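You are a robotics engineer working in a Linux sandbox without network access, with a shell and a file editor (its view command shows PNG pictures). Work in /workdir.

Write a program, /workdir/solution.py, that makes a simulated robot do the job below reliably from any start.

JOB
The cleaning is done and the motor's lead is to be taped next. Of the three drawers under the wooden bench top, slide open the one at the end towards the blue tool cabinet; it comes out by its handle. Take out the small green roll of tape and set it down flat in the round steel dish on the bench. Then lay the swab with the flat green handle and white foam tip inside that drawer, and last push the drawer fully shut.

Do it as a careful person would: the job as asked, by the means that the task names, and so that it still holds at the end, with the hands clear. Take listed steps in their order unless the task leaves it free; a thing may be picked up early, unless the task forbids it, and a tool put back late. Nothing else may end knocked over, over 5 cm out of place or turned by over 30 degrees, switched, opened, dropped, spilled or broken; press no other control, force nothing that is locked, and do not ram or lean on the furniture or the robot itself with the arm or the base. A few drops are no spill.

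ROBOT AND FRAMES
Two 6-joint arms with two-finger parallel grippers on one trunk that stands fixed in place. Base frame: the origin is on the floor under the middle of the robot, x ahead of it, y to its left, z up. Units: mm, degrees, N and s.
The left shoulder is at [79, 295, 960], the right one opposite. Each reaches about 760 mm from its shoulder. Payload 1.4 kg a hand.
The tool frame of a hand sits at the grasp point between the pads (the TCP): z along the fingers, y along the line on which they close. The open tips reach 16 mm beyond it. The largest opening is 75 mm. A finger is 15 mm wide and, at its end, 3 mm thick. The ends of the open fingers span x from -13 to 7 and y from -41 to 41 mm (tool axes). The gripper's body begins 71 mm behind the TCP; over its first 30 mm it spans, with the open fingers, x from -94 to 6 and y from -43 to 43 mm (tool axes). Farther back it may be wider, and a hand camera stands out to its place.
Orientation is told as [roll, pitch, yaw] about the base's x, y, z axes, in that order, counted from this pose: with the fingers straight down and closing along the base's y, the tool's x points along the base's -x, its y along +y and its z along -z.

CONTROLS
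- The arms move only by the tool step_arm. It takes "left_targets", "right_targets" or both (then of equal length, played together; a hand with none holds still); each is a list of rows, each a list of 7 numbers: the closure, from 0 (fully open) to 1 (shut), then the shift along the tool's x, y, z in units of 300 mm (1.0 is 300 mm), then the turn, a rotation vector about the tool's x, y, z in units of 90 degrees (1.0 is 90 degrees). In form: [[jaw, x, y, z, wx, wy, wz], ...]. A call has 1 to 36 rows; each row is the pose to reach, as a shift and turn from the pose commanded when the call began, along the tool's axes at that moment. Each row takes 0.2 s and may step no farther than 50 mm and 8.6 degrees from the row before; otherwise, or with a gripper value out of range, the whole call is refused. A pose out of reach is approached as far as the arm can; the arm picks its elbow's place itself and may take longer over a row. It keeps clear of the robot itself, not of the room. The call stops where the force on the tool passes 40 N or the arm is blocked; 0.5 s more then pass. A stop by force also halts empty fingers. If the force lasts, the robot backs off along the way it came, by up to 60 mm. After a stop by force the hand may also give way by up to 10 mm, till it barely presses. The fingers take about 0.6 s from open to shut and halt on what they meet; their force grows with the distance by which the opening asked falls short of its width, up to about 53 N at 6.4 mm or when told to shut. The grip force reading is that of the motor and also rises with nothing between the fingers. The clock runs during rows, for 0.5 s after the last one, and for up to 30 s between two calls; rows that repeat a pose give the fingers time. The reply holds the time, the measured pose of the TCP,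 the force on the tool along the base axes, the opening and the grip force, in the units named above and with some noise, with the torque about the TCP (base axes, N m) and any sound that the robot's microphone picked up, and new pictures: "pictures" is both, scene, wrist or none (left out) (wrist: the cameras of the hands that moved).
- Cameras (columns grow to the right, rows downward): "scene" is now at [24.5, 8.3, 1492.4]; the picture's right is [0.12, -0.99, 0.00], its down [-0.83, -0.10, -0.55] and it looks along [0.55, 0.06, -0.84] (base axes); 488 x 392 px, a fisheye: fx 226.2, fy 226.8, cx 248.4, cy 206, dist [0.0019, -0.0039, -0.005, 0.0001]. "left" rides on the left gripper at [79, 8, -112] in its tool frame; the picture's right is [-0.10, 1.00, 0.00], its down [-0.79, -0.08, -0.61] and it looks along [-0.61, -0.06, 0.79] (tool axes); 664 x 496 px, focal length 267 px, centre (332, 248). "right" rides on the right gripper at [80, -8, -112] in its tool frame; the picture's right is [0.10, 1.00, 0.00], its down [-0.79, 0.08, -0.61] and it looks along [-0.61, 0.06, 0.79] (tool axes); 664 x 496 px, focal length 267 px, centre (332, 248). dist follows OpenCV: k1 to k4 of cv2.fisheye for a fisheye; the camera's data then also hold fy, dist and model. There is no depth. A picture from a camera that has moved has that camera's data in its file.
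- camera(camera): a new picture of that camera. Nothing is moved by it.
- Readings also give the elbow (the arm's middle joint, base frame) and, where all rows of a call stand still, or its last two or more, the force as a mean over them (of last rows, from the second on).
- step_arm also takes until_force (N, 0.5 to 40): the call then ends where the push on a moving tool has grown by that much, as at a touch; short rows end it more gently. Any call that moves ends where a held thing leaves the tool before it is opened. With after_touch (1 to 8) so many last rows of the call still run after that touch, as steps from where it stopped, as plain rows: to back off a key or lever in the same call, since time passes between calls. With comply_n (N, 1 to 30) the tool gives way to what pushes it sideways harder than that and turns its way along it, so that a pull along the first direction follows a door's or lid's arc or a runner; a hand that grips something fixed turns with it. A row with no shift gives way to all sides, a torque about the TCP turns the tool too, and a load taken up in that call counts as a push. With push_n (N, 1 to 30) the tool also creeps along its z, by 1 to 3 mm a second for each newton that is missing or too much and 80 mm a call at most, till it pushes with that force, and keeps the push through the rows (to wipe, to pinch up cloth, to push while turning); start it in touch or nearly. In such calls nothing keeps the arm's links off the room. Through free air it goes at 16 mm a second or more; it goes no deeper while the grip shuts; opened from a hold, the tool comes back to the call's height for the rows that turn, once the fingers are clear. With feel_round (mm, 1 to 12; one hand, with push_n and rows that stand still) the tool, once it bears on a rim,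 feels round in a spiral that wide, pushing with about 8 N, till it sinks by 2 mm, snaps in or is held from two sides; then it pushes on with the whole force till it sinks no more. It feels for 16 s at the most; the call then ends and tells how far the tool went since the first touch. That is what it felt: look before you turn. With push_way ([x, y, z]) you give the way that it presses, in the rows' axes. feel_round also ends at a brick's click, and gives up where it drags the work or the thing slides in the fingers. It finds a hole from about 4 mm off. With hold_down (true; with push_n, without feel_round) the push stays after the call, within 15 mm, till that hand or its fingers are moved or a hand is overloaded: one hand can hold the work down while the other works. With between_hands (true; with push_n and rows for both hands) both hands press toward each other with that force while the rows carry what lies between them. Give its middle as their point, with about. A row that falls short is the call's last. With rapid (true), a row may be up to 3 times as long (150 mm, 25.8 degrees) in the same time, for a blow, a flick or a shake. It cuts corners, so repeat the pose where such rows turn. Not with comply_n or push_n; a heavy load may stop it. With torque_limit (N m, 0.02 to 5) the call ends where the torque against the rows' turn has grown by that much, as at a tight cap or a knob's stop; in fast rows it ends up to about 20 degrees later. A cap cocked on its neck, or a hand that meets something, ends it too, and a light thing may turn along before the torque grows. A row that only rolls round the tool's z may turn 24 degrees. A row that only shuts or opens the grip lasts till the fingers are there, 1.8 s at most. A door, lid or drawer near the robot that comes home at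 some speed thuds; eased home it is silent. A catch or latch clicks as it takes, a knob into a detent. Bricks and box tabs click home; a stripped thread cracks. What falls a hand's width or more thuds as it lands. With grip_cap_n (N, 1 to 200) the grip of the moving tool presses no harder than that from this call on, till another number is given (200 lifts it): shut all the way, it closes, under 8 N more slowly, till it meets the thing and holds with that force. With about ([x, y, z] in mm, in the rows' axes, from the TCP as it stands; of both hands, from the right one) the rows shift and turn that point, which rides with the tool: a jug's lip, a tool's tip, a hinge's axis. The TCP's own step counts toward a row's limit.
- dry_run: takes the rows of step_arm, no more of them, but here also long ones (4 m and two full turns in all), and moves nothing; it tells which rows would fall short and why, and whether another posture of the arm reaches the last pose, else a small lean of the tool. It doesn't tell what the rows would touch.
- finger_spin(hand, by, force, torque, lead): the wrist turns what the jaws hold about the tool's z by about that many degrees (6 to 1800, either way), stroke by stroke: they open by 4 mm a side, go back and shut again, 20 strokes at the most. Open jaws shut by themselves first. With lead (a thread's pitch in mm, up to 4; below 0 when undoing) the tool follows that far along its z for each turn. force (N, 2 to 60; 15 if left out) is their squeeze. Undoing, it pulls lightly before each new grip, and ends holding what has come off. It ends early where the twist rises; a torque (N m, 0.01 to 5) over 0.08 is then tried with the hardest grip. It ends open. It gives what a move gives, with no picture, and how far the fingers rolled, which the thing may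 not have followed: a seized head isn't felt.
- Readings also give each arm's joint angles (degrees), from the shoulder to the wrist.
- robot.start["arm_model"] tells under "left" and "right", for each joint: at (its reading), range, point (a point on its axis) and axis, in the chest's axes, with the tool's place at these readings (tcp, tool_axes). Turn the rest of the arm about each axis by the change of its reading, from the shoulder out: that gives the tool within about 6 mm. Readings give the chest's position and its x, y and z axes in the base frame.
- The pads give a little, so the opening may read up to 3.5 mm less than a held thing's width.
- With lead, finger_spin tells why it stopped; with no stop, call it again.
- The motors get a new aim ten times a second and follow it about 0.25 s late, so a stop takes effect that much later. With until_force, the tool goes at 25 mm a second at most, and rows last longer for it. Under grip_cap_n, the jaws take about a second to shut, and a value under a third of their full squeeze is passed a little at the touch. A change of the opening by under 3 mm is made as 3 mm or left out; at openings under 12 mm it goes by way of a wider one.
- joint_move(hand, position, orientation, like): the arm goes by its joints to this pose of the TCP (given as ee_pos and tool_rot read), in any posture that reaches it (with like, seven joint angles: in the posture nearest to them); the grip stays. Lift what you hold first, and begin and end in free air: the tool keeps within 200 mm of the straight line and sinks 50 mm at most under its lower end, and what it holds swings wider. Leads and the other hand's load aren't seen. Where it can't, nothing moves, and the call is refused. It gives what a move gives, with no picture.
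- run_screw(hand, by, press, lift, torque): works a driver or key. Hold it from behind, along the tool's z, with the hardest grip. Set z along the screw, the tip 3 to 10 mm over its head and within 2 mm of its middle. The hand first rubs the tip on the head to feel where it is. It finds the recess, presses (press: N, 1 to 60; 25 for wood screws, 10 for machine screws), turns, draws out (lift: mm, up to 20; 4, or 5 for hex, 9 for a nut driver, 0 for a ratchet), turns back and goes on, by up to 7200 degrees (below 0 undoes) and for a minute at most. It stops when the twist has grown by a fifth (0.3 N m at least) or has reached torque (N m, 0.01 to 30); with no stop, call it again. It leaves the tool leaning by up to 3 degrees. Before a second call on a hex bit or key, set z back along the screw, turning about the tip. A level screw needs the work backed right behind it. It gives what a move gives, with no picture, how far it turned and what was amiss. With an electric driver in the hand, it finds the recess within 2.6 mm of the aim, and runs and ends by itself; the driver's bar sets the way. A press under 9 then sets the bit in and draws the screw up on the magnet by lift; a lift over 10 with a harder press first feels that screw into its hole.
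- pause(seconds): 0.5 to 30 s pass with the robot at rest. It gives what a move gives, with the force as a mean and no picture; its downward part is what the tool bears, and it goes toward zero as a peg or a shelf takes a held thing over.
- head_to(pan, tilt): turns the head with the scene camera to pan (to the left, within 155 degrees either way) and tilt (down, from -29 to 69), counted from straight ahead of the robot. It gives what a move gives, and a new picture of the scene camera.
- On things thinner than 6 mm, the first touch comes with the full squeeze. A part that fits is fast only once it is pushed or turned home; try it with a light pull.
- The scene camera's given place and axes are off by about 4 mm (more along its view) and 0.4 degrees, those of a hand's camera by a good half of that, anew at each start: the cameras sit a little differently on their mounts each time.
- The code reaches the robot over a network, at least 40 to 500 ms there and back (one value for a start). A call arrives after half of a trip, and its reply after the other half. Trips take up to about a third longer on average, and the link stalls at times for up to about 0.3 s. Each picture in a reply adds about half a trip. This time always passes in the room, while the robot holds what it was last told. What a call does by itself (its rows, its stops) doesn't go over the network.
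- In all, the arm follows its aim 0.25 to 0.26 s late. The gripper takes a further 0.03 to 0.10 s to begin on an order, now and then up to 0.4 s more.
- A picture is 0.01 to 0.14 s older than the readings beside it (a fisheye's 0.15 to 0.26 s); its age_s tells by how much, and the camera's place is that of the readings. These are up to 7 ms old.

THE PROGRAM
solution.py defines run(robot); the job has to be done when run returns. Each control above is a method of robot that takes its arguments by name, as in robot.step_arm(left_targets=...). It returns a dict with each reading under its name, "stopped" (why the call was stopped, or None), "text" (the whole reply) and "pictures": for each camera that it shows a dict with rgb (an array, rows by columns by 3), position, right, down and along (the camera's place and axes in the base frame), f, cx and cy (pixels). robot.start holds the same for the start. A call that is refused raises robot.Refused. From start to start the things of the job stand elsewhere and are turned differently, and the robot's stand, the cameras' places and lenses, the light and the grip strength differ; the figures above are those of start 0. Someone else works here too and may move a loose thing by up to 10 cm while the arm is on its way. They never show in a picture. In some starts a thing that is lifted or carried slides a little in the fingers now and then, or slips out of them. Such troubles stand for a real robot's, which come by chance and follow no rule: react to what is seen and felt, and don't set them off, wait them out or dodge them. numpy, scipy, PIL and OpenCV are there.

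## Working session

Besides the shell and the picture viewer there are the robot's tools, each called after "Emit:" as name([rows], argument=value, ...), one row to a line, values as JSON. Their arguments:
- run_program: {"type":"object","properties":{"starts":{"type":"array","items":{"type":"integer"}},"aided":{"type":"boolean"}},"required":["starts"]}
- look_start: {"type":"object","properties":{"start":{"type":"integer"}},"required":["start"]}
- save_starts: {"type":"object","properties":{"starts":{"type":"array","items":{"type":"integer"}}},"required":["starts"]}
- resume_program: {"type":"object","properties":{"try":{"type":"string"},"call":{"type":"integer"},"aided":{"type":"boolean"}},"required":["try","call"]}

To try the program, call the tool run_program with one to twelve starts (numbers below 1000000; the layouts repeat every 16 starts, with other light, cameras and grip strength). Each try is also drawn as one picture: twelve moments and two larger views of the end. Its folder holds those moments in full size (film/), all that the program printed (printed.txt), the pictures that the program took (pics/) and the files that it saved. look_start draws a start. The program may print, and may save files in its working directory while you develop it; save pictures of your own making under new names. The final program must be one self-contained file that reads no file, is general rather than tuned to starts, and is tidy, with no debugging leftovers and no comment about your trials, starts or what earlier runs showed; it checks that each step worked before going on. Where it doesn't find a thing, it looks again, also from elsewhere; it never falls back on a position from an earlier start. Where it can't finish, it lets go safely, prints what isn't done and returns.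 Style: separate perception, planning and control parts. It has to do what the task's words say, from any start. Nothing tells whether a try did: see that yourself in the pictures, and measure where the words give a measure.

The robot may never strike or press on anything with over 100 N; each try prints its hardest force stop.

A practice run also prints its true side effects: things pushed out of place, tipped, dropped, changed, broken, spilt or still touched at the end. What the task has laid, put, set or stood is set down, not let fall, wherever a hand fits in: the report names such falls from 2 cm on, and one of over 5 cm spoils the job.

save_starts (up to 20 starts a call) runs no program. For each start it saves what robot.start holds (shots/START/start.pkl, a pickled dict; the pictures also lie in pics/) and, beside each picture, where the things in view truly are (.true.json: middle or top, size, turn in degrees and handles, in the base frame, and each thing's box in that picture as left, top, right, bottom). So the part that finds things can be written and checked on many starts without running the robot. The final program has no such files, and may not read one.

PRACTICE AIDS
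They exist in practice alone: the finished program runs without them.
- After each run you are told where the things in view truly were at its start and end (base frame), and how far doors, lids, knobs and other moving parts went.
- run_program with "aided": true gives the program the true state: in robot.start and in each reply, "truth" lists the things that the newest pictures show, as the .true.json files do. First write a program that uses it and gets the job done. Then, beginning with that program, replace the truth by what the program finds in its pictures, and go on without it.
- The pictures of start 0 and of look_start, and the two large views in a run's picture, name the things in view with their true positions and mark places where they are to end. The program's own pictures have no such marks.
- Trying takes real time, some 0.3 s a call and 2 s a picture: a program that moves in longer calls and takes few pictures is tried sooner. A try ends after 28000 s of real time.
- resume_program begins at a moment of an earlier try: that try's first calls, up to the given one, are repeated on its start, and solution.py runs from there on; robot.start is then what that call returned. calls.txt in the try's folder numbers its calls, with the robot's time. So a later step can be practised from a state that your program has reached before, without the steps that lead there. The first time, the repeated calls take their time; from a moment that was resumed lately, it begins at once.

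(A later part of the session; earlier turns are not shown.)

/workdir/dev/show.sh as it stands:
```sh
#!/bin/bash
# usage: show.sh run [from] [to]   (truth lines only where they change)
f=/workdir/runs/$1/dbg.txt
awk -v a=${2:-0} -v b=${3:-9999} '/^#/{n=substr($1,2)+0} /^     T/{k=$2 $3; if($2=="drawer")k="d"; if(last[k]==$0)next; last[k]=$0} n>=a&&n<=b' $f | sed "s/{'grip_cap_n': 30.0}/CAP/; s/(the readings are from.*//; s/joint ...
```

```bash
cd /workdir && dev/show.sh 017_start89 70 434 | grep -E "LOCATED|TAKE|PUT|SETB" | cut -c1-150 | head -40
```

```text
LOCATED swab [536.7 241.7 806. ] 150.43 [737.4 168.7 800. ]
TAKE left t5.0 h-30 [535.9 242.1 817. ] hov[-1.9  1.1 70. ] peek27 goal=False q=[-8.2 60.6 49.8 64.9 -1.8 21.3]
PUT left t5.0 h15 [487.2 414.3 817. ] hov[-2.1 -0.6 70. ] peek27 goal=False q=[15.  50.1 69.6 55.3  0.  -0. ]
LOCATED swab [492.  414.3 806. ] -159.57 [737.4 168.8 800. ]
TAKE left t0.0 h20 [492.  414.3 817. ] hov[ 0.  0. 70.] peek27 goal=False q=[15.3 57.4 56.6 66.   0.  -5.1]
PUT left t0.0 h45 [521.6 192.1 817. ] hov[ 0.  0. 70.] peek27 goal=False q=[ -8.9  60.1  51.6  68.4   0.  -53.9]
LOCATED swab [542.  205.4 806. ] -129.57 [737.4 168.8 800. ]
TAKE left t5.0 h50 [541.4 204.7 817. ] hov[-1.4 -1.6 70. ] peek27 goal=False q=[ -8.3  61.1  48.8  67.5   4.3 -58.6]
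PUT left t5.0 h15 [487.2 414.3 817. ] hov[-2.1 -0.6 70. ] peek27 goal=False q=[15.  50.1 69.6 55.3  0.  -0. ]
LOCATED swab [504.2 420.1 806. ] -159.57 [737.2 168.7 800. ]
TAKE left t5.0 h20 [503.3 419.8 817. ] hov[-2.  -0.7 70. ] peek27 goal=False q=[15.4 54.6 61.2 59.2  0.4 -5. ]
PUT left t5.0 h45 [520.9 191.4 817. ] hov[-1.5 -1.5 70. ] peek27 goal=False q=[-10.3  55.8  59.   62.4   4.1 -55.2]
LOCATED swab [540.7 207.  806. ] -129.57 [737.5 168.7 800. ]
TAKE left t5.0 h50 [540.1 206.2 817. ] hov[-1.4 -1.6 70. ] peek27 goal=False q=[ -8.1  60.6  49.9  67.    4.3 -58.4]
PUT left t5.0 h15 [487.2 414.3 817. ] hov[-2.1 -0.6 70. ] peek27 goal=False q=[15.  50.1 69.6 55.3  0.  -0. ]
LOCATED swab [505.7 420.  806. ] -164.57 [737.5 168.8 800. ]
TAKE left t5.0 h15 [504.8 419.7 817. ] hov[-2.1 -0.6 70. ] peek27 goal=False q=[15.1 55.1 60.3 59.6  0.  -0.3]
PUT left t5.0 h45 [520.9 191.4 817. ] hov[-1.5 -1.5 70. ] peek27 goal=False q=[-10.3  55.8  59.   62.4   4.1 -55.2]
LOCATED swab [536.7 207.3 806. ] -129.57 [737.3 168.7 800. ]
TAKE left t5.0 h50 [536.1 206.6 817. ] hov[-1.4 -1.6 70. ] peek27 goal=False q=[ -8.1  59.1  52.6  65.6   4.3 -58.5]
PUT left t5.0 h15 [487.2 414.3 817. ] hov[-2.1 -0.6 70. ] peek27 goal=False q=[15.  50.1 69.6 55.3  0.  -0. ]
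LOCATED swab [506.7 420.7 806. ] -159.57 [737.6 168.9 800. ]
TAKE left t5.0 h20 [505.8 420.3 817. ] hov[-2.  -0.7 70. ] peek27 goal=False q=[15.4 55.4 59.7 59.9  0.4 -5. ]
PUT left t5.0 h45 [520.9 191.4 817. ] hov[-1.5 -1.5 70. ] peek27 goal=False q=[-10.3  55.8  59.   62.4   4.1 -55.2]
LOCATED swab [537.7 206.5 806. ] -129.57 [737.4 168.6 800. ]
TAKE left t5.0 h50 [537.1 205.8 817. ] hov[-1.4 -1.6 70. ] peek27 goal=False q=[ -8.2  59.5  51.9  66.    4.3 -58.5]
PUT left t5.0 h15 [487.2 414.3 817. ] hov[-2.1 -0.6 70. ] peek27 goal=False q=[15.  50.1 69.6 55.3  0.  -0. ]
LOCATED swab [507.2 421.4 806. ] -159.57 [737.6 168.8 800. ]
TAKE left t5.0 h20 [506.3 421.1 817. ] hov[-2.  -0.7 70. ] peek27 goal=False q=[15.5 55.6 59.4 60.1  0.4 -4.9]
PUT left t5.0 h45 [520.9 191.4 817. ] hov[-1.5 -1.5 70. ] peek27 goal=False q=[-10.3  55.8  59.   62.4   4.1 -55.2]
LOCATED swab [536.4 204.9 806. ] -129.57 [737.3 168.5 800. ]
TAKE left t5.0 h50 [535.8 204.1 817. ] hov[-1.4 -1.6 70. ] peek27 goal=False q=[ -8.4  59.2  52.5  65.7   4.3 -58.8]
PUT left t5.0 h15 [487.2 414.3 817. ] hov[-2.1 -0.6 70. ] peek27 goal=False q=[15.  50.1 69.6 55.3  0.  -0. ]
LOCATED swab [504.7 420.7 806. ] -159.57 [737.4 168.8 800. ]
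TAKE left t5.0 h20 [503.8 420.3 817. ] hov[-2.  -0.7 70. ] peek27 goal=False q=[15.5 54.8 60.8 59.4  0.4 -4.9]
PUT left t5.0 h45 [520.9 191.4 817. ] hov[-1.5 -1.5 70. ] peek27 goal=False q=[-10.3  55.8  59.   62.4   4.1 -55.2]
SETBACK the step does not come to an end
```

```bash
cd /workdir && wc -l src/*.py && cat src/10_base.py && ls runs | tail -20
```

```text
   292 src/10_base.py
   698 src/20_perception.py
   597 src/30_plan.py
   173 src/50_control.py
   438 src/60_job.py
  2198 total
"""Open the bench drawer nearest the blue cabinet, put its green tape in the steel dish,
lay the green swab in the drawer and shut it.

Parts: geometry, robot model, perception, planning, control and the job itself.
Lengths are in mm and angles in degrees, in the robot's base frame unless noted.
"""
from contextlib import suppress
from copy import copy
from dataclasses import dataclass, field, replace
from functools import cached_property
from itertools import product, takewhile
from typing import Callable

import cv2
import numpy as np
from scipy import ndimage, optimize
from scipy.spatial.transform import Rotation

# ======================================================================================
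# The furniture and the things of the job
# ======================================================================================
# Bench frame: the origin lies under the middle of the shut drawer's handle, u runs along
# the bench's front to the right of someone facing it, and v runs into the bench.

BENCH_TOP, BENCH_UNDERSIDE = 800.0, 760.0
BENCH_LENGTH, BENCH_DEPTH = 1400.0, 700.0
BENCH_EDGE = 20.0            # v of the top's front edge
BENCH_CLEAR_DEPTH = 440.0    # v beyond which tall equipment stands
DRAWER_PITCH = 421.0         # from one drawer's middle to the next
DRAWER_FRONT, DRAWER_PANEL = 36.5, 17.5
DRAWER_HALF, DRAWER_INNER_HALF = 208.0, 196.0
DRAWER_BOTTOM, DRAWER_FLOOR, DRAWER_RIM = 625.0, 667.5, 756.0
BENCH_CLUTTER_HEIGHT, DRAWER_CLUTTER_HEIGHT, ROLL_HEIGHT = 32.0, 62.0, 28.0
HANDLE_Z, HANDLE_HALF, HANDLE_RADIUS = 705.0, 66.0, 5.5
LABEL_Z, LABEL_HALF, FRONT_LOW = 737.5, (41.0, 10.0), 659.5

TAPE_RADIUS, TAPE_CORE, TAPE_HEIGHT = 31.0, 20.0, 19.0
DISH_RADIUS, DISH_FLOOR_RADIUS, DISH_HEIGHT, DISH_FLOOR = 55.0, 49.0, 27.0, 2.0
SWAB_HALF, SWAB_NECK = 61.5, 31.5      # from its middle to its ends and to its foam tip
SWAB_WIDTH, SWAB_HEIGHT = 12.0, 10.0   # of its handle
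FOAM_WIDTH, FOAM_HEIGHT = 20.0, 14.0

SIDES = ("left", "right")
UP = np.array([0.0, 0.0, 1.0])


class Setback(Exception):
    """A step did not work out."""


# ======================================================================================
# Geometry
# ======================================================================================

def unit(vector):
    vector = np.asarray(vector, float)
    return vector / np.linalg.norm(vector, axis=-1, keepdims=True)


def turn(axis, angle):
    """Rotation matrices about the x, y or z axis; angle may be an array."""
    angle = np.radians(np.asarray(angle, float))
    i = "xyz".index(axis)
    j, k = (i + 1) % 3, (i + 2) % 3
    matrix = np.zeros(angle.shape + (3, 3))
    matrix[..., i, i] = 1
    matrix[..., j, j] = matrix[..., k, k] = np.cos(angle)
    matrix[..., k, j] = np.sin(angle)
    matrix[..., j, k] = -np.sin(angle)
    return matrix


def direction(heading):
    """The level unit vector with this heading."""
    return turn("z", heading)[..., 0]


def heading_of(vector):
    return np.degrees(np.arctan2(vector[..., 1], vector[..., 0]))


def wrap(angle, period=360.0):
    return (angle + period / 2) % period - period / 2


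def rotation_vector(matrix):
    return Rotation.from_matrix(matrix).as_rotvec(degrees=True)


def rotation_matrix(vector):
    return Rotation.from_rotvec(vector, degrees=True).as_matrix()


FINGERS_DOWN = np.diag([-1.0, 1.0, -1.0])


def tool_axes(heading, tilt):
    """Fingers that close on a level line and lean from straight down towards the heading."""
    return turn("z", heading) @ turn("y", -np.asarray(tilt, float)) @ FINGERS_DOWN


@dataclass(frozen=True)
class Pose:
    position: np.ndarray
    axes: np.ndarray

    def shifted(self, shift):
        return Pose(self.position + shift, self.axes)

    def place(self, points):
        """Points of this frame in the base frame."""
        return self.position + np.asarray(points, float) @ self.axes.T

    def relative_to(self, frame):
        return Pose((self.position - frame.position) @ frame.axes, frame.axes.T @ self.axes)

    def backed(self, distance):
        return self.shifted(-distance * self.axes[:, 2])

    def towards(self, other, fractions):
        """Positions and axes on the straight way to another pose."""
        fractions = np.asarray(fractions, float)[:, None]
        spin = rotation_vector(self.axes.T @ other.axes)
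        return (self.position + fractions * (other.position - self.position),
                self.axes @ rotation_matrix(fractions * spin))

    def gap(self, other):
        """Distance and angle to another pose."""
        return (np.linalg.norm(other.position - self.position),
                np.linalg.norm(rotation_vector(self.axes.T @ other.axes)))


@dataclass(frozen=True)
class Bench:
    """Where the bench stands, told by the drawer of the job."""
    origin: np.ndarray
    heading: float      # of v
    end: int = 1        # the drawer is at the right (1) or the left (-1) end

    @property
    def axes(self):
        return turn("z", self.heading - 90.0)

    @property
    def inward(self):
        return direction(self.heading)

    @property
    def span(self):
        """u of the top's left and right ends."""
        middle = -self.end * DRAWER_PITCH
        return middle - BENCH_LENGTH / 2, middle + BENCH_LENGTH / 2

    def to_base(self, points):
        return np.asarray(points, float) @ self.axes.T + self.origin

    def to_bench(self, points):
        return (np.asarray(points, float) - self.origin) @ self.axes

    def handle(self, opened):
        return self.to_base([0.0, -opened, HANDLE_Z])


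# ======================================================================================
# Robot model
# ======================================================================================
# A posture is [azimuth, shoulder, elbow, wrist pitch, wrist yaw, roll], with the same
# senses for both arms.

SHOULDER = {"left": np.array([60.0, 300.0, 960.0]), "right": np.array([60.0, -300.0, 960.0])}
SHOULDER_OFFSET, UPPER_ARM, ELBOW_OFFSET, FOREARM, WRIST_LINK = 20.0, 264.0, 60.0, 245.0, 74.0
WRIST_TO_TCP = np.array([44.0, 0.0, 166.3])
POSTURE_MIN = np.array([-146.0, -86.0, 2.0, -86.0, -86.0, -116.0])
POSTURE_MAX = np.array([146.0, 116.0, 173.0, 86.0, 86.0, 116.0])
FULL_OPENING, FINGERTIP = 75.0, 16.0
CAMERA_AT, CAMERA_AXIS = np.array([79.0, 0.0, -112.0]), np.array([-0.61, 0.0, 0.79])
PLATE = (np.array([-90.0, -445.0, 782.0]), np.array([176.0, 445.0, 872.0]))
MAST_AT, MAST_RADIUS, STAND_RADIUS = np.array([-30.0, 0.0]), 45.0, 70.0


def arm_frames(side, postures):
    """Joint centres, TCP and tool axes for postures (N, 6)."""
    azimuth, shoulder, elbow, pitch, yaw, roll = np.atleast_2d(postures).T
    radial = direction(azimuth)

    def along(angle):
        angle = np.radians(angle)[:, None]
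        return np.sin(angle) * radial + np.cos(angle) * UP

    lean = shoulder + elbow + pitch
    joints = {"shoulder": SHOULDER[side] + SHOULDER_OFFSET * radial}
    joints["elbow"] = joints["shoulder"] + UPPER_ARM * along(shoulder)
    joints["crook"] = joints["elbow"] + ELBOW_OFFSET * along(shoulder + elbow - 90)
    joints["pitch"] = joints["crook"] + FOREARM * along(shoulder + elbow)
    joints["wrist"] = joints["pitch"] + WRIST_LINK * along(lean)
    joints["motor"] = joints["wrist"] + 55.0 * along(lean - 90)
    axes = turn("z", azimuth) @ turn("y", lean) @ turn("x", -yaw) @ turn("z", roll)
    return joints, joints["wrist"] + axes @ WRIST_TO_TCP, axes


def pose_at(side, posture):
    _, positions, axes = arm_frames(side, posture)
    return Pose(positions[0], axes[0])


def solve_postures(side, positions, axes):
    """Postures for TCP poses, and the room left to the limits (below 0: out of reach)."""
    positions = np.atleast_2d(positions)
    axes = np.broadcast_to(axes, (len(positions), 3, 3))
    wrist = positions - axes @ WRIST_TO_TCP - SHOULDER[side]
    azimuth = heading_of(wrist)
    local = turn("z", -azimuth) @ axes
    yaw = np.degrees(np.arcsin(np.clip(local[:, 1, 2], -1, 1)))
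    lean = np.degrees(np.arctan2(local[:, 0, 2], local[:, 2, 2]))
    rest = turn("x", yaw) @ turn("y", -lean) @ local
    roll = heading_of(rest[:, :, 0])
    out = (np.hypot(wrist[:, 0], wrist[:, 1]) - SHOULDER_OFFSET
           - WRIST_LINK * np.sin(np.radians(lean)))
    up = wrist[:, 2] - WRIST_LINK * np.cos(np.radians(lean))
    span, lower = np.hypot(out, up), np.hypot(FOREARM, ELBOW_OFFSET)
    bend = np.arccos(np.clip((span**2 - UPPER_ARM**2 - lower**2) / (2 * UPPER_ARM * lower), -1, 1))
    shoulder = np.degrees(np.arctan2(out, up)
                          - np.arctan2(lower * np.sin(bend), UPPER_ARM + lower * np.cos(bend)))
    elbow = np.degrees(bend + np.arctan2(ELBOW_OFFSET, FOREARM))
    postures = np.stack([azimuth, shoulder, elbow, wrap(lean - shoulder - elbow), yaw, roll], 1)
    to_limits = np.minimum(postures - POSTURE_MIN, POSTURE_MAX - postures).min(1)
    return postures, np.minimum(2.0 * to_limits, UPPER_ARM + lower - span)


def posture_for(side, pose):
    return solve_postures(side, pose.position, pose.axes)[0][0]


def room_at(side, pose):
    return solve_postures(side, pose.position, pose.axes)[1][0]


def bounded(postures, least_elbow=21.0):
    """Within the joints' ranges, and with the elbow not quite straight."""
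    least = POSTURE_MIN - 1
    least[2] = least_elbow
    return np.clip(postures, least, POSTURE_MAX + 1)


def finger_balls(opening):
    """Balls (x, y, z, radius) in the tool frame along the edges of both fingers."""
    balls = []
    for rise in (2, 7, 13, 19, 26, 34, 44, 58, 74):
        thickness = 3.0 + 0.28 * rise
        radius = 1.5 + 0.04 * rise
        front, back = 6.0 - radius, -5.0 - 0.9 * rise + radius
        outline = ((front, radius), (front, thickness - radius), (back, radius),
                   ((front + back) / 2, 0.7 * thickness - radius))
        balls += [(x, sign * (opening / 2 + y), FINGERTIP - rise, radius)
                  for x, y in outline for sign in (-1, 1)]
    return np.array(balls)


def hand_balls(side):
    """Balls in the tool frame for the gripper's body and its camera."""
    camera_y = 8.0 if side == "left" else -8.0
    balls = [(x, y, -86.0, 18.0) for x in (-78, -44, -10) for y in (-32, 0, 32)]
    balls += [(-44.0, 0.0, z, 34.0) for z in (-112, -138)]
    balls += [(x, camera_y, -122.0, 11.0) for x in (5, 25, 45, 62)]
    balls += [(80.0, camera_y, -114.0, 17.0)]
    return np.array(balls)


def arm_balls(joints):
    """Centres (N, M, 3) and radii of balls along the links; the upper arm comes first."""
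    links = (("shoulder", "elbow", 6, 38.0), ("crook", "pitch", 7, 34.0),
             ("pitch", "motor", 2, 40.0), ("wrist", "motor", 2, 34.0))
    centres, radii = [], []
    for start, end, count, radius in links:
        share = np.linspace(0, 1, count)[:, None]
        centres.append(joints[start][:, None] * (1 - share) + joints[end][:, None] * share)
        radii += [radius] * count
    return np.concatenate(centres, 1), np.array(radii)


def place_balls(balls, positions, axes):
    return positions[:, None] + balls[:, :3] @ np.swapaxes(axes, 1, 2), balls[:, 3]


def body_balls(side, posture, opening=FULL_OPENING):
    """All balls of one arm in one posture."""
    joints, position, axes = arm_frames(side, posture)
    links, link_radii = arm_balls(joints)
    tool = np.vstack([hand_balls(side), finger_balls(opening)])
    hand, hand_radii = place_balls(tool, position, axes)
    return np.vstack([links[0], hand[0]]), np.concatenate([link_radii, hand_radii])

016_start58
016_start59
016_start60
016_start61
016_start62
016_start63
016_start64
016_start65
016_start71
016_start73
017_start66
017_start67
017_start68
017_start69
017_start70
017_start72
017_start79
017_start81
017_start87
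017_start89
```

```bash
cd /workdir && cat src/30_plan.py
```

```text
# ======================================================================================
# Planning: clearances and paths
# ======================================================================================

TUCKED_RADIUS = 440.0


def tucked(azimuth):
    """A posture with the hand high and near its shoulder."""
    return np.array([azimuth, 8.0, 92.0, 76.0, 0.0, 0.0])


def box_distance(points, low, high):
    low, high = np.asarray(low, float), np.asarray(high, float)
    excess = np.abs(points - (low + high) / 2) - (high - low) / 2
    return np.linalg.norm(np.maximum(excess, 0), axis=-1) + np.minimum(excess.max(-1), 0)


def column_distance(sideways, above):
    """Distance to an upright body, from the distances to its side and to its top."""
    return (np.hypot(np.maximum(sideways, 0), np.maximum(above, 0))
            + np.minimum(np.maximum(sideways, above), 0))


def radial_distance(points, centre):
    return np.hypot(points[..., 0] - centre[0], points[..., 1] - centre[1])


@dataclass(frozen=True)
class World:
    """What an arm has to keep clear of."""
    postures: dict
    bench: Bench = None
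    opened: float = 0.0
    clutter: tuple = ()
    dish: np.ndarray = None
    mishaps: tuple = ()     # tool poses at which something went wrong

    def mishap_costs(self, positions, axes):
        costs = np.zeros(positions.shape[:-1])
        for pose in self.mishaps:
            alike = np.einsum("...ij,ij->...", axes, pose.axes) > 1 + 2 * np.cos(np.radians(20.0))
            costs += 20.0 * (alike & (np.linalg.norm(positions - pose.position, axis=-1) < 40.0))
        return costs

    def furniture_distance(self, points, working=False):
        """Distance to the bench and its drawers. What works may touch the handle and the surfaces."""
        sink = 39.0 if working else 0.0
        local = self.bench.to_bench(points)
        left, right = self.bench.span
        front = DRAWER_FRONT - self.opened
        back = BENCH_EDGE + BENCH_DEPTH
        boxes = [([left, BENCH_EDGE, BENCH_UNDERSIDE], [right, back, BENCH_TOP - sink]),
                 ([left + 20, DRAWER_FRONT, 0], [right - 20, back, BENCH_UNDERSIDE]),
                 ([left, BENCH_CLEAR_DEPTH, 0], [right, back, 1300])]
        bars = [(-self.bench.end * DRAWER_PITCH * k, 0.0) for k in (1, 2)]
        bars += [] if working else [(0.0, -self.opened)]
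        boxes += [([u - HANDLE_HALF - 6, v - 6, HANDLE_Z - 6],
                   [u + HANDLE_HALF + 6, v + DRAWER_FRONT, HANDLE_Z + 6]) for u, v in bars]
        if self.opened > 0:
            outer, inner, low = DRAWER_HALF, DRAWER_INNER_HALF, DRAWER_BOTTOM
            boxes += [([-outer, front, low], [outer, front + DRAWER_PANEL, DRAWER_RIM]),
                      ([-outer, front, low], [-inner, DRAWER_FRONT, DRAWER_RIM]),
                      ([inner, front, low], [outer, DRAWER_FRONT, DRAWER_RIM]),
                      ([-outer, front, low], [outer, DRAWER_FRONT, DRAWER_FLOOR - sink])]
        return np.min([box_distance(local, *box) for box in boxes], 0)

    def things_distance(self, points):
        distance = np.full(points.shape[:-1], np.inf)
        for patch in self.clutter:
            distance = np.minimum(distance, patch.distance(points))
        if self.dish is not None:
            rise = np.clip((points[..., 2] - BENCH_TOP) / DISH_HEIGHT, 0, 1)
            wall = DISH_FLOOR_RADIUS + rise * (DISH_RADIUS - DISH_FLOOR_RADIUS)
            distance = np.minimum(distance, column_distance(
                np.abs(radial_distance(points, self.dish) - wall) - 1,
                points[..., 2] - BENCH_TOP - DISH_HEIGHT))
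        return distance

    def robot_distance(self, side, points):
        """Distance to the trunk and to the other arm."""
        other = SIDES[side == "left"]
        distances = [box_distance(points, *PLATE),
                     radial_distance(points, MAST_AT) - MAST_RADIUS,
                     column_distance(radial_distance(points, (0, 0)) - STAND_RADIUS,
                                     points[..., 2] - PLATE[0][2])]
        distances += [column_distance(radial_distance(points, base) - 50.0,
                                      np.abs(points[..., 2] - 930.0) - 70.0)
                      for base in SHOULDER.values()]
        centres, radii = body_balls(other, self.postures[other])
        large = radii > 4.0
        centres, radii = centres[large], np.maximum(radii[large], 20.0)
        squares = ((points**2).sum(-1)[..., None] - 2 * points @ centres.T + (centres**2).sum(-1))
        distances.append((np.sqrt(np.maximum(squares, 0)) - radii - 10.0).min(-1))
        return np.min(distances, 0)

    def unseen_distance(self, side, points):
        """Distance to the rest of the room: away from the bench, an arm stays drawn in."""
        left, right = self.bench.span
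        in_work_place = -box_distance(self.bench.to_bench(points), [left - 200, -650, 0],
                                      [right + 200, BENCH_DEPTH, 2500])
        return np.maximum(in_work_place, TUCKED_RADIUS - radial_distance(points, SHOULDER[side]))

    def clearances(self, side, postures, opening=FULL_OPENING, load=None, working=False):
        """Least distances of the arm, of the fingers and of a held thing to anything else."""
        joints, positions, axes = arm_frames(side, postures)
        links, link_radii = arm_balls(joints)
        hand, hand_radii = place_balls(hand_balls(side), positions, axes)
        body = np.concatenate([links[:, 3:], hand], 1)
        body_radii = np.concatenate([link_radii[3:], hand_radii])
        far, far_radii = body[:, 10:], body_radii[10:]
        to_upper_arm = (np.linalg.norm(far[:, :, None] - links[:, None, :6], axis=-1)
                        - far_radii[:, None] - link_radii[:6]).min((1, 2))

        def least(points, radii, may_touch):
            distance = np.minimum(self.robot_distance(side, points), self.things_distance(points))
            if self.bench is not None:
                distance = np.min([distance, self.furniture_distance(points, may_touch),
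                                   self.unseen_distance(side, points)], 0)
            return (distance - radii).min(1)

        arm = np.minimum(least(body, body_radii, False), to_upper_arm)
        fingers = least(*place_balls(finger_balls(opening), positions, axes), working)
        held = np.full(len(arm), np.inf)
        if load is not None:
            held = least(*place_balls(load, positions, axes), working)
        return arm, fingers, held


@dataclass(frozen=True)
class Router:
    """Finds clear ways for one arm."""
    world: World
    side: str
    opening: float = FULL_OPENING
    load: np.ndarray = None
    margin: float = 32.0

    def clearance(self, postures):
        return np.min(self.world.clearances(self.side, postures, self.opening, self.load), 0)

    @staticmethod
    def between(start, end):
        count = int(np.abs(end - start).max() / 2.0) + 2
        return np.linspace(start, end, count)

    def is_clear(self, path, ends):
        """Whether a path keeps the margin; next to its ends it may be as tight as they are."""
        needed = np.full(len(path), self.margin)
        for posture, room in ends:
            away = np.abs(path - posture).max(1)
            needed = np.minimum(needed, room - 3.0 + 0.5 * away)
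        return bool(np.all(self.clearance(path) >= needed))

    def straight(self, poses):
        """Postures along straight lines through poses, or None where one is out of reach."""
        parts = []
        for start, end in zip(poses, poses[1:]):
            distance, angle = start.gap(end)
            count = int(max(distance / 10.0, angle / 2.0)) + 2
            postures, room = solve_postures(self.side, *start.towards(end, np.linspace(0, 1, count)))
            tightest = room[1:-1].min(initial=np.inf)
            if tightest < min(6.0, *room[[0, -1]]) - 0.5 or np.abs(np.diff(postures, axis=0)).max() > 20:
                return None
            parts.append(postures)
        return np.vstack(parts)

    def direct(self, start, goal, ends):
        """A clear path that is straight for the tool or for the joints, perhaps higher up, or None."""
        first, last = pose_at(self.side, start), pose_at(self.side, goal)
        level = max(first.position[2], last.position[2])
        for lift in (None, 0.0, 50.0, 120.0):
            raised = [] if lift is None else [
                pose.shifted(UP * (level + lift - pose.position[2])) for pose in (first, last)]
            if all(room_at(self.side, pose) > 6.0 for pose in raised):
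                path = self.straight([first, *raised, last])
                if path is not None and self.is_clear(path, ends):
                    return path
            corners = bounded([start, *(bounded(posture_for(self.side, pose), 32.0) for pose in raised), goal])
            path = np.vstack([self.between(a, b) for a, b in zip(corners, corners[1:])])
            if self.is_clear(path, ends):
                return path
        return None

    def route(self, start, goal):
        """A clear path of postures: direct, by way of a tucked posture, or on a detour."""
        ends = [(posture, self.clearance(posture)[0]) for posture in (start, goal)]
        for stops in ([], [tucked(goal[0])], [tucked(start[0])]):
            corners = [start, *stops, goal]
            legs = [self.direct(a, b, ends) for a, b in zip(corners, corners[1:])]
            if all(leg is not None for leg in legs):
                return np.vstack(legs)
        return self.detour(start, goal, ends)

    def detour(self, start, goal, ends):
        """Grows a tree from each end until they meet, then cuts the corners."""
        random = np.random.default_rng(0)
        low = np.maximum(np.minimum(start, goal) - 50, POSTURE_MIN + 4)
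        high = np.minimum(np.maximum(start, goal) + 50, POSTURE_MAX - 4)
        low[2] = max(low[2], 25.0)
        trees = [[[start]], [[goal]]]

        def nearest(tree, posture):
            return min(tree, key=lambda branch: np.linalg.norm(branch[-1] - posture))

        def joins(a, b):
            return self.is_clear(self.between(a, b), ends)

        for count in range(900):
            grown, other = trees[count % 2], trees[1 - count % 2]
            aim = random.uniform(low, high)
            branch = nearest(grown, aim)
            step = branch[-1] + unit(aim - branch[-1]) * random.uniform(8.0, 45.0)
            step = np.clip(step, low, high)
            if not joins(branch[-1], step):
                continue
            grown.append(branch + [step])
            opposite = nearest(other, step)
            if joins(step, opposite[-1]):
                corners = branch + [step] + opposite[::-1]
                return self.shortened(corners[::-1] if count % 2 else corners, joins, random)
        return None

    def shortened(self, corners, joins, random):
        path = np.vstack([self.between(a, b) for a, b in zip(corners, corners[1:])])
        for _ in range(60):
            i, j = np.sort(random.integers(0, len(path), 2))
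            if j - i > 2 and joins(path[i], path[j]):
                path = np.vstack([path[:i], self.between(path[i], path[j]), path[j + 1:]])
        return path


# ======================================================================================
# Planning: the drawer
# ======================================================================================

HANDLE_OPENING, HANDLE_DEPTH, HANDLE_BACK_OFF, HANDLE_LOOK = 44.0, 4.0, 40.0, 70.0
TRAVELS = (310.0, 290.0, 270.0, 250.0, 230.0)


def look_distance(opened):
    """How far from the handle a hand looks at it; an open drawer leaves less room."""
    return np.interp(opened, (0.0, 200.0), (HANDLE_LOOK, HANDLE_BACK_OFF))


@dataclass(frozen=True)
class Stroke:
    """A grip on the handle, told for the shut drawer, and how far out it can go with it."""
    side: str
    shut: Pose
    travel: float

    def pose(self, bench, opened):
        return self.shut.shifted(-opened * bench.inward)


def stroke_scores(world, side, positions, axes, travel):
    """The least room and clearance of grips on the handle, as they come, slide and leave."""
    stops = [(opened, 0.0) for opened in np.linspace(0, travel, 5)]
    stops += [(opened, look_distance(opened)) for opened in (0.0, world.opened, travel)]
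    score = np.full(len(axes), np.inf)
    for opened, back in stops:
        moved = positions - opened * world.bench.inward - back * axes[:, :, 2]
        postures, room = solve_postures(side, moved, axes)
        live = (room > 5.0) & (score > 0)
        score[~live] = -1.0
        if live.any():
            arm, fingers, _ = replace(world, opened=opened).clearances(
                side, postures[live], HANDLE_OPENING, working=True)
            score[live] = np.min([score[live], room[live], arm - 14.0, 5.0 * fingers], 0)
    return score


def plan_stroke(world, travels):
    """A grip on the handle that can go with the drawer from shut to as far out as may be."""
    bench = world.bench
    tilt, roll, swing = np.array(list(product(range(35, 80, 5), (-90, 90), range(-50, 51, 10))), float).T
    axes = tool_axes(bench.heading, tilt) @ turn("z", roll) @ turn("y", swing)
    positions = bench.handle(0.0) + HANDLE_DEPTH * axes[:, :, 2]
    along_bar = axes @ CAMERA_AXIS @ bench.axes[:, 0]
    flaws = (0.1 * np.abs(swing) + 0.3 * np.abs(tilt - 60) + 20.0 * along_bar**2
             + world.mishap_costs(positions, axes))
    best = (-np.inf, None)
    for side, travel in product(SIDES, travels):
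        score = stroke_scores(world, side, positions, axes, travel)
        spare = solve_postures(side, positions + 18.0 * bench.inward - 12.0 * UP, axes)[1]
        merit = np.minimum(score, 20.0) + 1.5 * np.minimum(spare, 5.0) + 0.25 * travel - flaws
        merit = np.where(score > 0, merit, -np.inf)
        index = merit.argmax()
        if merit[index] > best[0]:
            best = merit[index], Stroke(side, Pose(positions[index], axes[index]), travel)
    if best[1] is None:
        raise Setback("no arm can slide the drawer")
    return best[1]


def plan_opening(world):
    """The stroke that pulls the drawer out, short of the robot's own stand."""
    def clears_stand(travel):
        front = np.linspace([-DRAWER_HALF, DRAWER_FRONT - travel, 0], [DRAWER_HALF, DRAWER_FRONT - travel, 0], 9)
        return radial_distance(world.bench.to_base(front), (0, 0)).min() > STAND_RADIUS + 40

    return plan_stroke(world, list(filter(clears_stand, TRAVELS)))


# ======================================================================================
# Planning: taking things and setting them down
# ======================================================================================
# The tool comes straight down on a place, with its fingers closing on a level line. A
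# thing keeps its angle to the tool, so it is set down at about the tilt it was taken at.

TILTS = np.arange(-30.0, 66.0, 5.0)
HEADINGS = np.arange(0.0, 360.0, 15.0)
< truncated lines 315-320 >
...ass(frozen=True)
class Station:
    """Where an arm takes a thing or sets it down, and the shifts to its first and last look before."""
    side: str
    tool: Pose
    tilt: float
    place: np.ndarray
    hover: np.ndarray
    peek: np.ndarray
    is_goal: bool


class Stations:
    """The cost of working at each of some places and headings, by arm, place and tilt."""

    def __init__(self, world, thing, places, headings, costs=0.0, margin=None, landmark=None):
        """With a margin, which is wanted round the thing, they are its goal; else it is taken there."""
        self.world, self.thing, self.margin = world, thing, margin
        self.is_goal = margin is not None
        self.marks = landmark if self.is_goal else thing.marks
        self.opening = thing.width + RELEASE_GAP if self.is_goal else thing.opening
        self.places = np.broadcast_to(places, (len(headings), 3))
        self.headings = headings
        self.axes = tool_axes(headings[:, None], TILTS)
        self.positions = self.places[:, None] - self.axes @ thing.gripped_at
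        surface = self.places[:, 2:] - thing.rest
        self.positions[..., 2] += np.maximum(surface + 1.0 - self.lowest(finger_balls(self.opening)), 0)
        shortfall = np.maximum(surface + 2.0 - self.lowest(hand_balls("left")), 0)
        self.positions[..., 2] += shortfall
        self.cost, self.hover = map(np.array, zip(*(self.rate(side) for side in SIDES)))
        self.cost += np.reshape(costs, (-1, 1)) + 0.06 * shortfall**2
        self.cost += world.mishap_costs(self.positions, self.axes)
        self.cost[:, (TILTS < thing.least_tilt) | (shortfall > (30.0 if self.is_goal else 2.0))] = np.inf

    def lowest(self, balls):
        return (self.axes[..., 2, :] @ balls[:, :3].T - balls[:, 3]).min(-1) + self.positions[..., 2]

    def rise(self, indices, height):
        """Shifts from tool poses to above them; on the bench top the hand also draws back."""
        on_top = self.places[indices // len(TILTS), 2:] > BENCH_TOP
        ahead = self.axes.reshape(-1, 3, 3)[indices, :, 2] * [1, 1, 0]
        return height * UP - 0.7 * max(height - STRAIGHT_RISE, 0) * on_top * ahead

    def rate(self, side):
        positions, axes = self.positions.reshape(-1, 3), self.axes.reshape(-1, 3, 3)
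        postures, room = solve_postures(side, positions, axes)
        cost = (0.5 * np.maximum(18 - room, 0) + 0.06 * np.abs(np.tile(TILTS, len(self.places)))
                + 0.015 * np.abs(postures[:, 4:]).sum(1))
        hover = np.zeros(len(cost))
        live = np.flatnonzero(room > 3.0)
        for height in (0.0, STRAIGHT_RISE, *HOVERS):
            if not len(live):
                break
            rise = self.rise(live, height)
            postures, room = solve_postures(side, positions[live] + rise, axes[live])
            working = height <= STRAIGHT_RISE
            arm, fingers, _ = self.world.clearances(side, postures, self.opening, working=working)
            held = self.held_clearance(live, rise, working)
            clear = (room > 1.0) & (arm > 1.0) & (fingers > -3.0) & (held > -3.0)
            if working:
                cost[live] += 0.5 * (np.maximum(24 - arm, 0) + np.maximum((self.margin or 0.0) - held, 0)
                                     + 1.5 * np.maximum(10 - fingers, 0))
            if height == STRAIGHT_RISE and not self.is_goal:
                cost[live] += 25.0 * np.maximum(0.9 - self.share_seen(live, rise), 0)
            ready = clear & (not working) & (np.min([arm, fingers, held], 0) > 22.0)
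            ready[ready] = self.share_seen(live[ready], rise[ready]) >= (0.5 if self.is_goal else 0.8)
            hover[live[ready]] = height
            live = live[clear & ~ready]
        shape = self.positions.shape[:2]
        return np.where(hover > 0, cost + 0.02 * hover, np.inf).reshape(shape), hover.reshape(shape)

    def spread(self, points, indices):
        """Points of the thing at the places of these tool poses."""
        place = indices // len(TILTS)
        return self.places[place, None] + points @ np.swapaxes(turn("z", self.headings[place]), 1, 2)

    def held_clearance(self, indices, rise, working):
        if not self.is_goal:
            return np.full(len(indices), np.inf)
        points = self.spread(self.thing.balls[:, :3], indices) + rise[:, None]
        distance = np.minimum(self.world.furniture_distance(points, working),
                              self.world.things_distance(points))
        return (distance - self.thing.balls[:, 3]).min(1)

    def share_seen(self, indices, rise):
        """How much of the marks the hand's camera sees past the furniture and the hand's load."""
        if self.marks is None or not len(indices):
            return np.ones(len(indices))
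        axes = self.axes.reshape(-1, 3, 3)[indices]
        camera = (self.positions.reshape(-1, 3)[indices] + rise + axes @ CAMERA_AT)[:, None]
        sight = self.spread(self.marks, indices) - camera
        local = sight @ axes
        angle = np.degrees(np.arctan2(-local[..., 0], local[..., 2]))
        seen = (angle > -2.0) & (angle < (21.0 if self.is_goal else 50.0))
        at_rim = np.clip((DRAWER_RIM - camera[..., 2]) / np.minimum(sight[..., 2], -1.0), 0, 1)
        u, v, z = np.moveaxis(self.world.bench.to_bench(camera + at_rim[..., None] * sight), -1, 0)
        past_walls = ((np.abs(u) < DRAWER_INNER_HALF - 4.0) & (v < BENCH_EDGE)
                      & (v > DRAWER_FRONT + DRAWER_PANEL + 4.0 - self.world.opened))
        return (seen & (past_walls | (z > BENCH_TOP))).mean(1)

    def cheapest(self, surcharge):
        """The least cost with a surcharge by arm, place and tilt, and the station that has it."""
        total = self.cost + surcharge
        side, place, tilt = np.unravel_index(total.argmin(), total.shape)
        index = np.array([place * len(TILTS) + tilt])
        hover = self.rise(index, self.hover[side, place, tilt])[0]
        peeks = np.outer(np.arange(self.thing.headroom, hover[2], 8.0), UP)
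        peek = next((rise for rise in peeks if self.share_seen(index, rise)[0] > 0.85), hover)
        tool = Pose(self.positions[place, tilt], self.axes[place, tilt])
        return total.min(), Station(SIDES[side], tool, TILTS[tilt], self.places[place], hover, peek, self.is_goal)


def taking_stations(world, thing, pose):
    """A long thing may be gripped a little askew: the pads turn it straight."""
    if thing.is_round:
        return Stations(world, thing, pose.position, HEADINGS)
    askew = np.tile([-24.0, -12.0, 0.0, 12.0, 24.0], 2)
    headings = heading_of(pose.axes[:, 0]) + askew + np.repeat([0.0, 180.0], 5)
    return Stations(world, thing, pose.position, headings, 0.02 * askew**2)


def dish_stations(world):
    """In the middle of the dish if it can be, else nearer to the robot."""
    nearer, headings = np.array(list(product((0.0, 5.0, 10.0), HEADINGS))).T
    shoulder = min(SHOULDER.values(), key=lambda base: radial_distance(base, world.dish))
    places = (world.dish + np.outer(nearer, direction(heading_of(shoulder - world.dish)))
              + (DISH_FLOOR + TAPE.rest) * UP)
    rim = circle(DISH_RADIUS, DISH_HEIGHT - DISH_FLOOR - TAPE.rest, 16)
    return Stations(world, TAPE, places, headings, 0.3 * nearer, margin=5.0, landmark=rim)


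def drawer_floor(world, thing, step):
    """A grid of places for a thing on the part of the drawer's floor that is pulled out."""
    front = DRAWER_FRONT + DRAWER_PANEL - world.opened
    grid = product(np.arange(-160.0, 161.0, step), np.arange(front + 48, -30.0, step))
    return world.bench.to_base(np.reshape([(u, v, DRAWER_FLOOR + thing.rest) for u, v in grid], (-1, 3)))


def free_space(world, thing, places, headings):
    points = places[:, None] + thing.balls[:, :3] @ np.swapaxes(turn("z", headings), 1, 2)
    distance = np.minimum(world.furniture_distance(points, True), world.things_distance(points))
    return (distance - thing.balls[:, 3]).min(1)


def drawer_stations(world, thing):
    """On the freest parts of the drawer's floor."""
    grid = drawer_floor(world, thing, 15.0)
    places = np.repeat(grid, len(HEADINGS) // 2, 0)
    headings = np.tile(HEADINGS[HEADINGS < 180], len(grid)) + world.bench.heading
    free = np.minimum(free_space(world, thing, places, headings), 36.0)
    free = np.where(free > 3.0, free + np.random.default_rng(0).uniform(0, 10, len(free)), -np.inf)
    best = np.union1d(*(np.argsort(0.5 * np.maximum(radial_distance(places, base) - 540.0, 0) - free)[:50]
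                        for base in SHOULDER.values()))
    return Stations(world, thing, np.tile(places[best], (2, 1)),
                    np.concatenate([headings[best], headings[best] + 180]), margin=36.0)


def resting_places(world, thing):
    """Free places in sight on the bench top, near each arm and near both; for the tape also in the drawer."""
    left, right = world.bench.span
    grid = product(np.arange(left + 75, right - 74, 45.0), np.arange(BENCH_EDGE + 55, 340.0, 45.0))
    on_top = world.bench.to_base([(u, v, BENCH_TOP + thing.rest) for u, v in grid])
    surfaces = [(on_top[world.clutter[0].is_in_sight(on_top, 70.0)], 7, 25.0)]
    surfaces += [(drawer_floor(world, thing, 12.0), 2, 9.0)] if thing.is_round else []
    chosen = []
    for places, count, margin in surfaces:
        free = np.min([free_space(world, thing, places, np.full(len(places), heading))
                       for heading in (0.0, 45.0, 90.0, 135.0)], 0)
        places = places[free > margin]
        reaches = [radial_distance(places, base) for base in SHOULDER.values()]
        for miss in (*(np.abs(reach - 450.0) for reach in reaches), np.maximum(*reaches)):
            chosen += list(places[np.argsort(miss)[:count]])
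    return np.unique(np.reshape(chosen, (-1, 3)), axis=0)


class Itinerary:
    """How a thing gets to its goal: with one grip if that does well, else by way of rests,
    where another grip or the other arm takes over."""

    def __init__(self, world, thing):
        self.world, self.thing = world, thing
        goal = dish_stations(world) if thing is TAPE else drawer_stations(world, thing)
        self.ends = [(goal, np.zeros((len(goal.places), 1)))]

    def slant_costs(self, taken_at):
        """By the tool's tilt at taking and at setting down."""
        slant = np.abs(np.subtract.outer(taken_at, TILTS)) / self.thing.most_slant
        return np.where(slant <= 1.0, 14.0 * slant**2, np.inf)

    def costs_in_hand(self):
        """The cost still to come, by the arm that holds the thing and the tilt it was taken at."""
        setting = np.min([(stations.cost + onward).min(1) for stations, onward in self.ends], 0)
        return (self.slant_costs(TILTS) + setting[:, None, :]).min(2)

    def add_rests(self):
        places, count = resting_places(self.world, self.thing), len(HEADINGS)
        if len(self.ends) > 1 or not len(places):
            return
        rests = Stations(self.world, self.thing, np.repeat(places, count, 0), np.tile(HEADINGS, len(places)))
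        alike = count if self.thing.is_round else 2
        for _ in range(2):
            taking = (rests.cost + self.costs_in_hand()[:, None]).min((0, 2)).reshape(len(places), alike, -1)
            onward = np.broadcast_to(taking.min(1, keepdims=True), taking.shape)
            self.ends[1:] = [(rests, REST_COST + onward.reshape(-1, 1))]

    def settle(self, choose):
        cost, station = choose()
        if cost > REST_COST + 22.0:
            self.add_rests()
            cost, station = choose()
        if not np.isfinite(cost):
            raise Setback(f"no arm can bring the {self.thing.name} to its place")
        return station

    def taking(self, pose):
        """The station at which to take the thing where it lies."""
        takes = taking_stations(self.world, self.thing, pose)
        return self.settle(lambda: takes.cheapest(self.costs_in_hand()[:, None]))

    def setting(self, side, taken_at):
        """The station at which to set the thing down."""
        surcharge = np.where(np.array(SIDES) == side, 0, np.inf)[:, None, None] + self.slant_costs(taken_at)
        return self.settle(lambda: min((stations.cheapest(surcharge + onward) for stations, onward in self.ends),
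                                       key=lambda choice: choice[0]))


def within_reach(side, tool, slack=0.0):
    """The pose drawn back by at most the slack, and then tilted further, until the arm reaches it."""
    back = direction(heading_of(SHOULDER[side] - tool.position))
    for more in np.arange(0.0, 20.0):
        drawn = min(2.0 * more, slack)
        pose = Pose(tool.position + drawn * back,
                    rotation_matrix((more - drawn / 2.0) * np.cross(UP, back)) @ tool.axes)
        if room_at(side, pose) > 3.0:
            return pose
    return tool


def taking_pose(station, planned, sighting):
    """The station's tool pose, carried over from the thing's planned pose to where it is sighted."""
    spin = sighting.pose.axes @ planned.axes.T
    return within_reach(station.side, Pose(
        sighting.pose.position + spin @ (station.tool.position - planned.position),
        sighting.skew @ spin @ station.tool.axes))


def setting_pose(station, thing, hold, shift, skew, slack):
    """The tool pose at which a held thing just meets the surface at the station's place, as shifted."""
    axes = station.tool.axes
    lowest = (Pose(np.zeros(3), axes).place(hold.place(thing.balls[:, :3]))[:, 2] - thing.balls[:, 3]).min()
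    position = station.place - axes @ hold.position
    position[2] = max(station.place[2] - thing.rest - lowest, station.tool.position[2])
    return within_reach(station.side, Pose(position + shift, skew @ axes), slack)


def above_dish(station, aim):
    """The pose over the aim in which the tape clears the rim and the camera still looks down on it."""
    camera = station.tool.place(CAMERA_AT)[2] - BENCH_TOP
    rise = max(DISH_HEIGHT + 12.0, DISH_HEIGHT + 30.0 - camera)
    return within_reach(station.side, aim.shifted(rise * UP), 6.0)


def plan_lookout(world, place):
    """An arm and a posture in which its camera looks at a place from well above it."""
    choices = np.array(list(product(HEADINGS, (20.0, 35.0, 50.0), (0.0, 70.0, 140.0), (900.0, 980.0))))
    heading, tilt, back, height = choices.T
    axes = tool_axes(heading, tilt)
    positions = place * [1, 1, 0] - back[:, None] * direction(heading) + np.outer(height, UP)
    sight_lines = np.einsum("ni,nij->nj", place - positions, axes) - CAMERA_AT
    off_centre = np.abs(np.degrees(np.arctan2(-sight_lines[:, 0], sight_lines[:, 2])) - 15.0)
    best = (np.inf, None)
    for side in SIDES:
        postures, room = solve_postures(side, positions, axes)
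        clear = (room > 15.0) & (np.min(world.clearances(side, postures), 0) > 35.0)
        cost = np.where(clear, off_centre + 0.05 * back + 0.05 * np.abs(postures[:, 5]), np.inf)
        if cost.min() < best[0]:
            best = cost.min(), (side, postures[cost.argmin()])
    return best[1]
```

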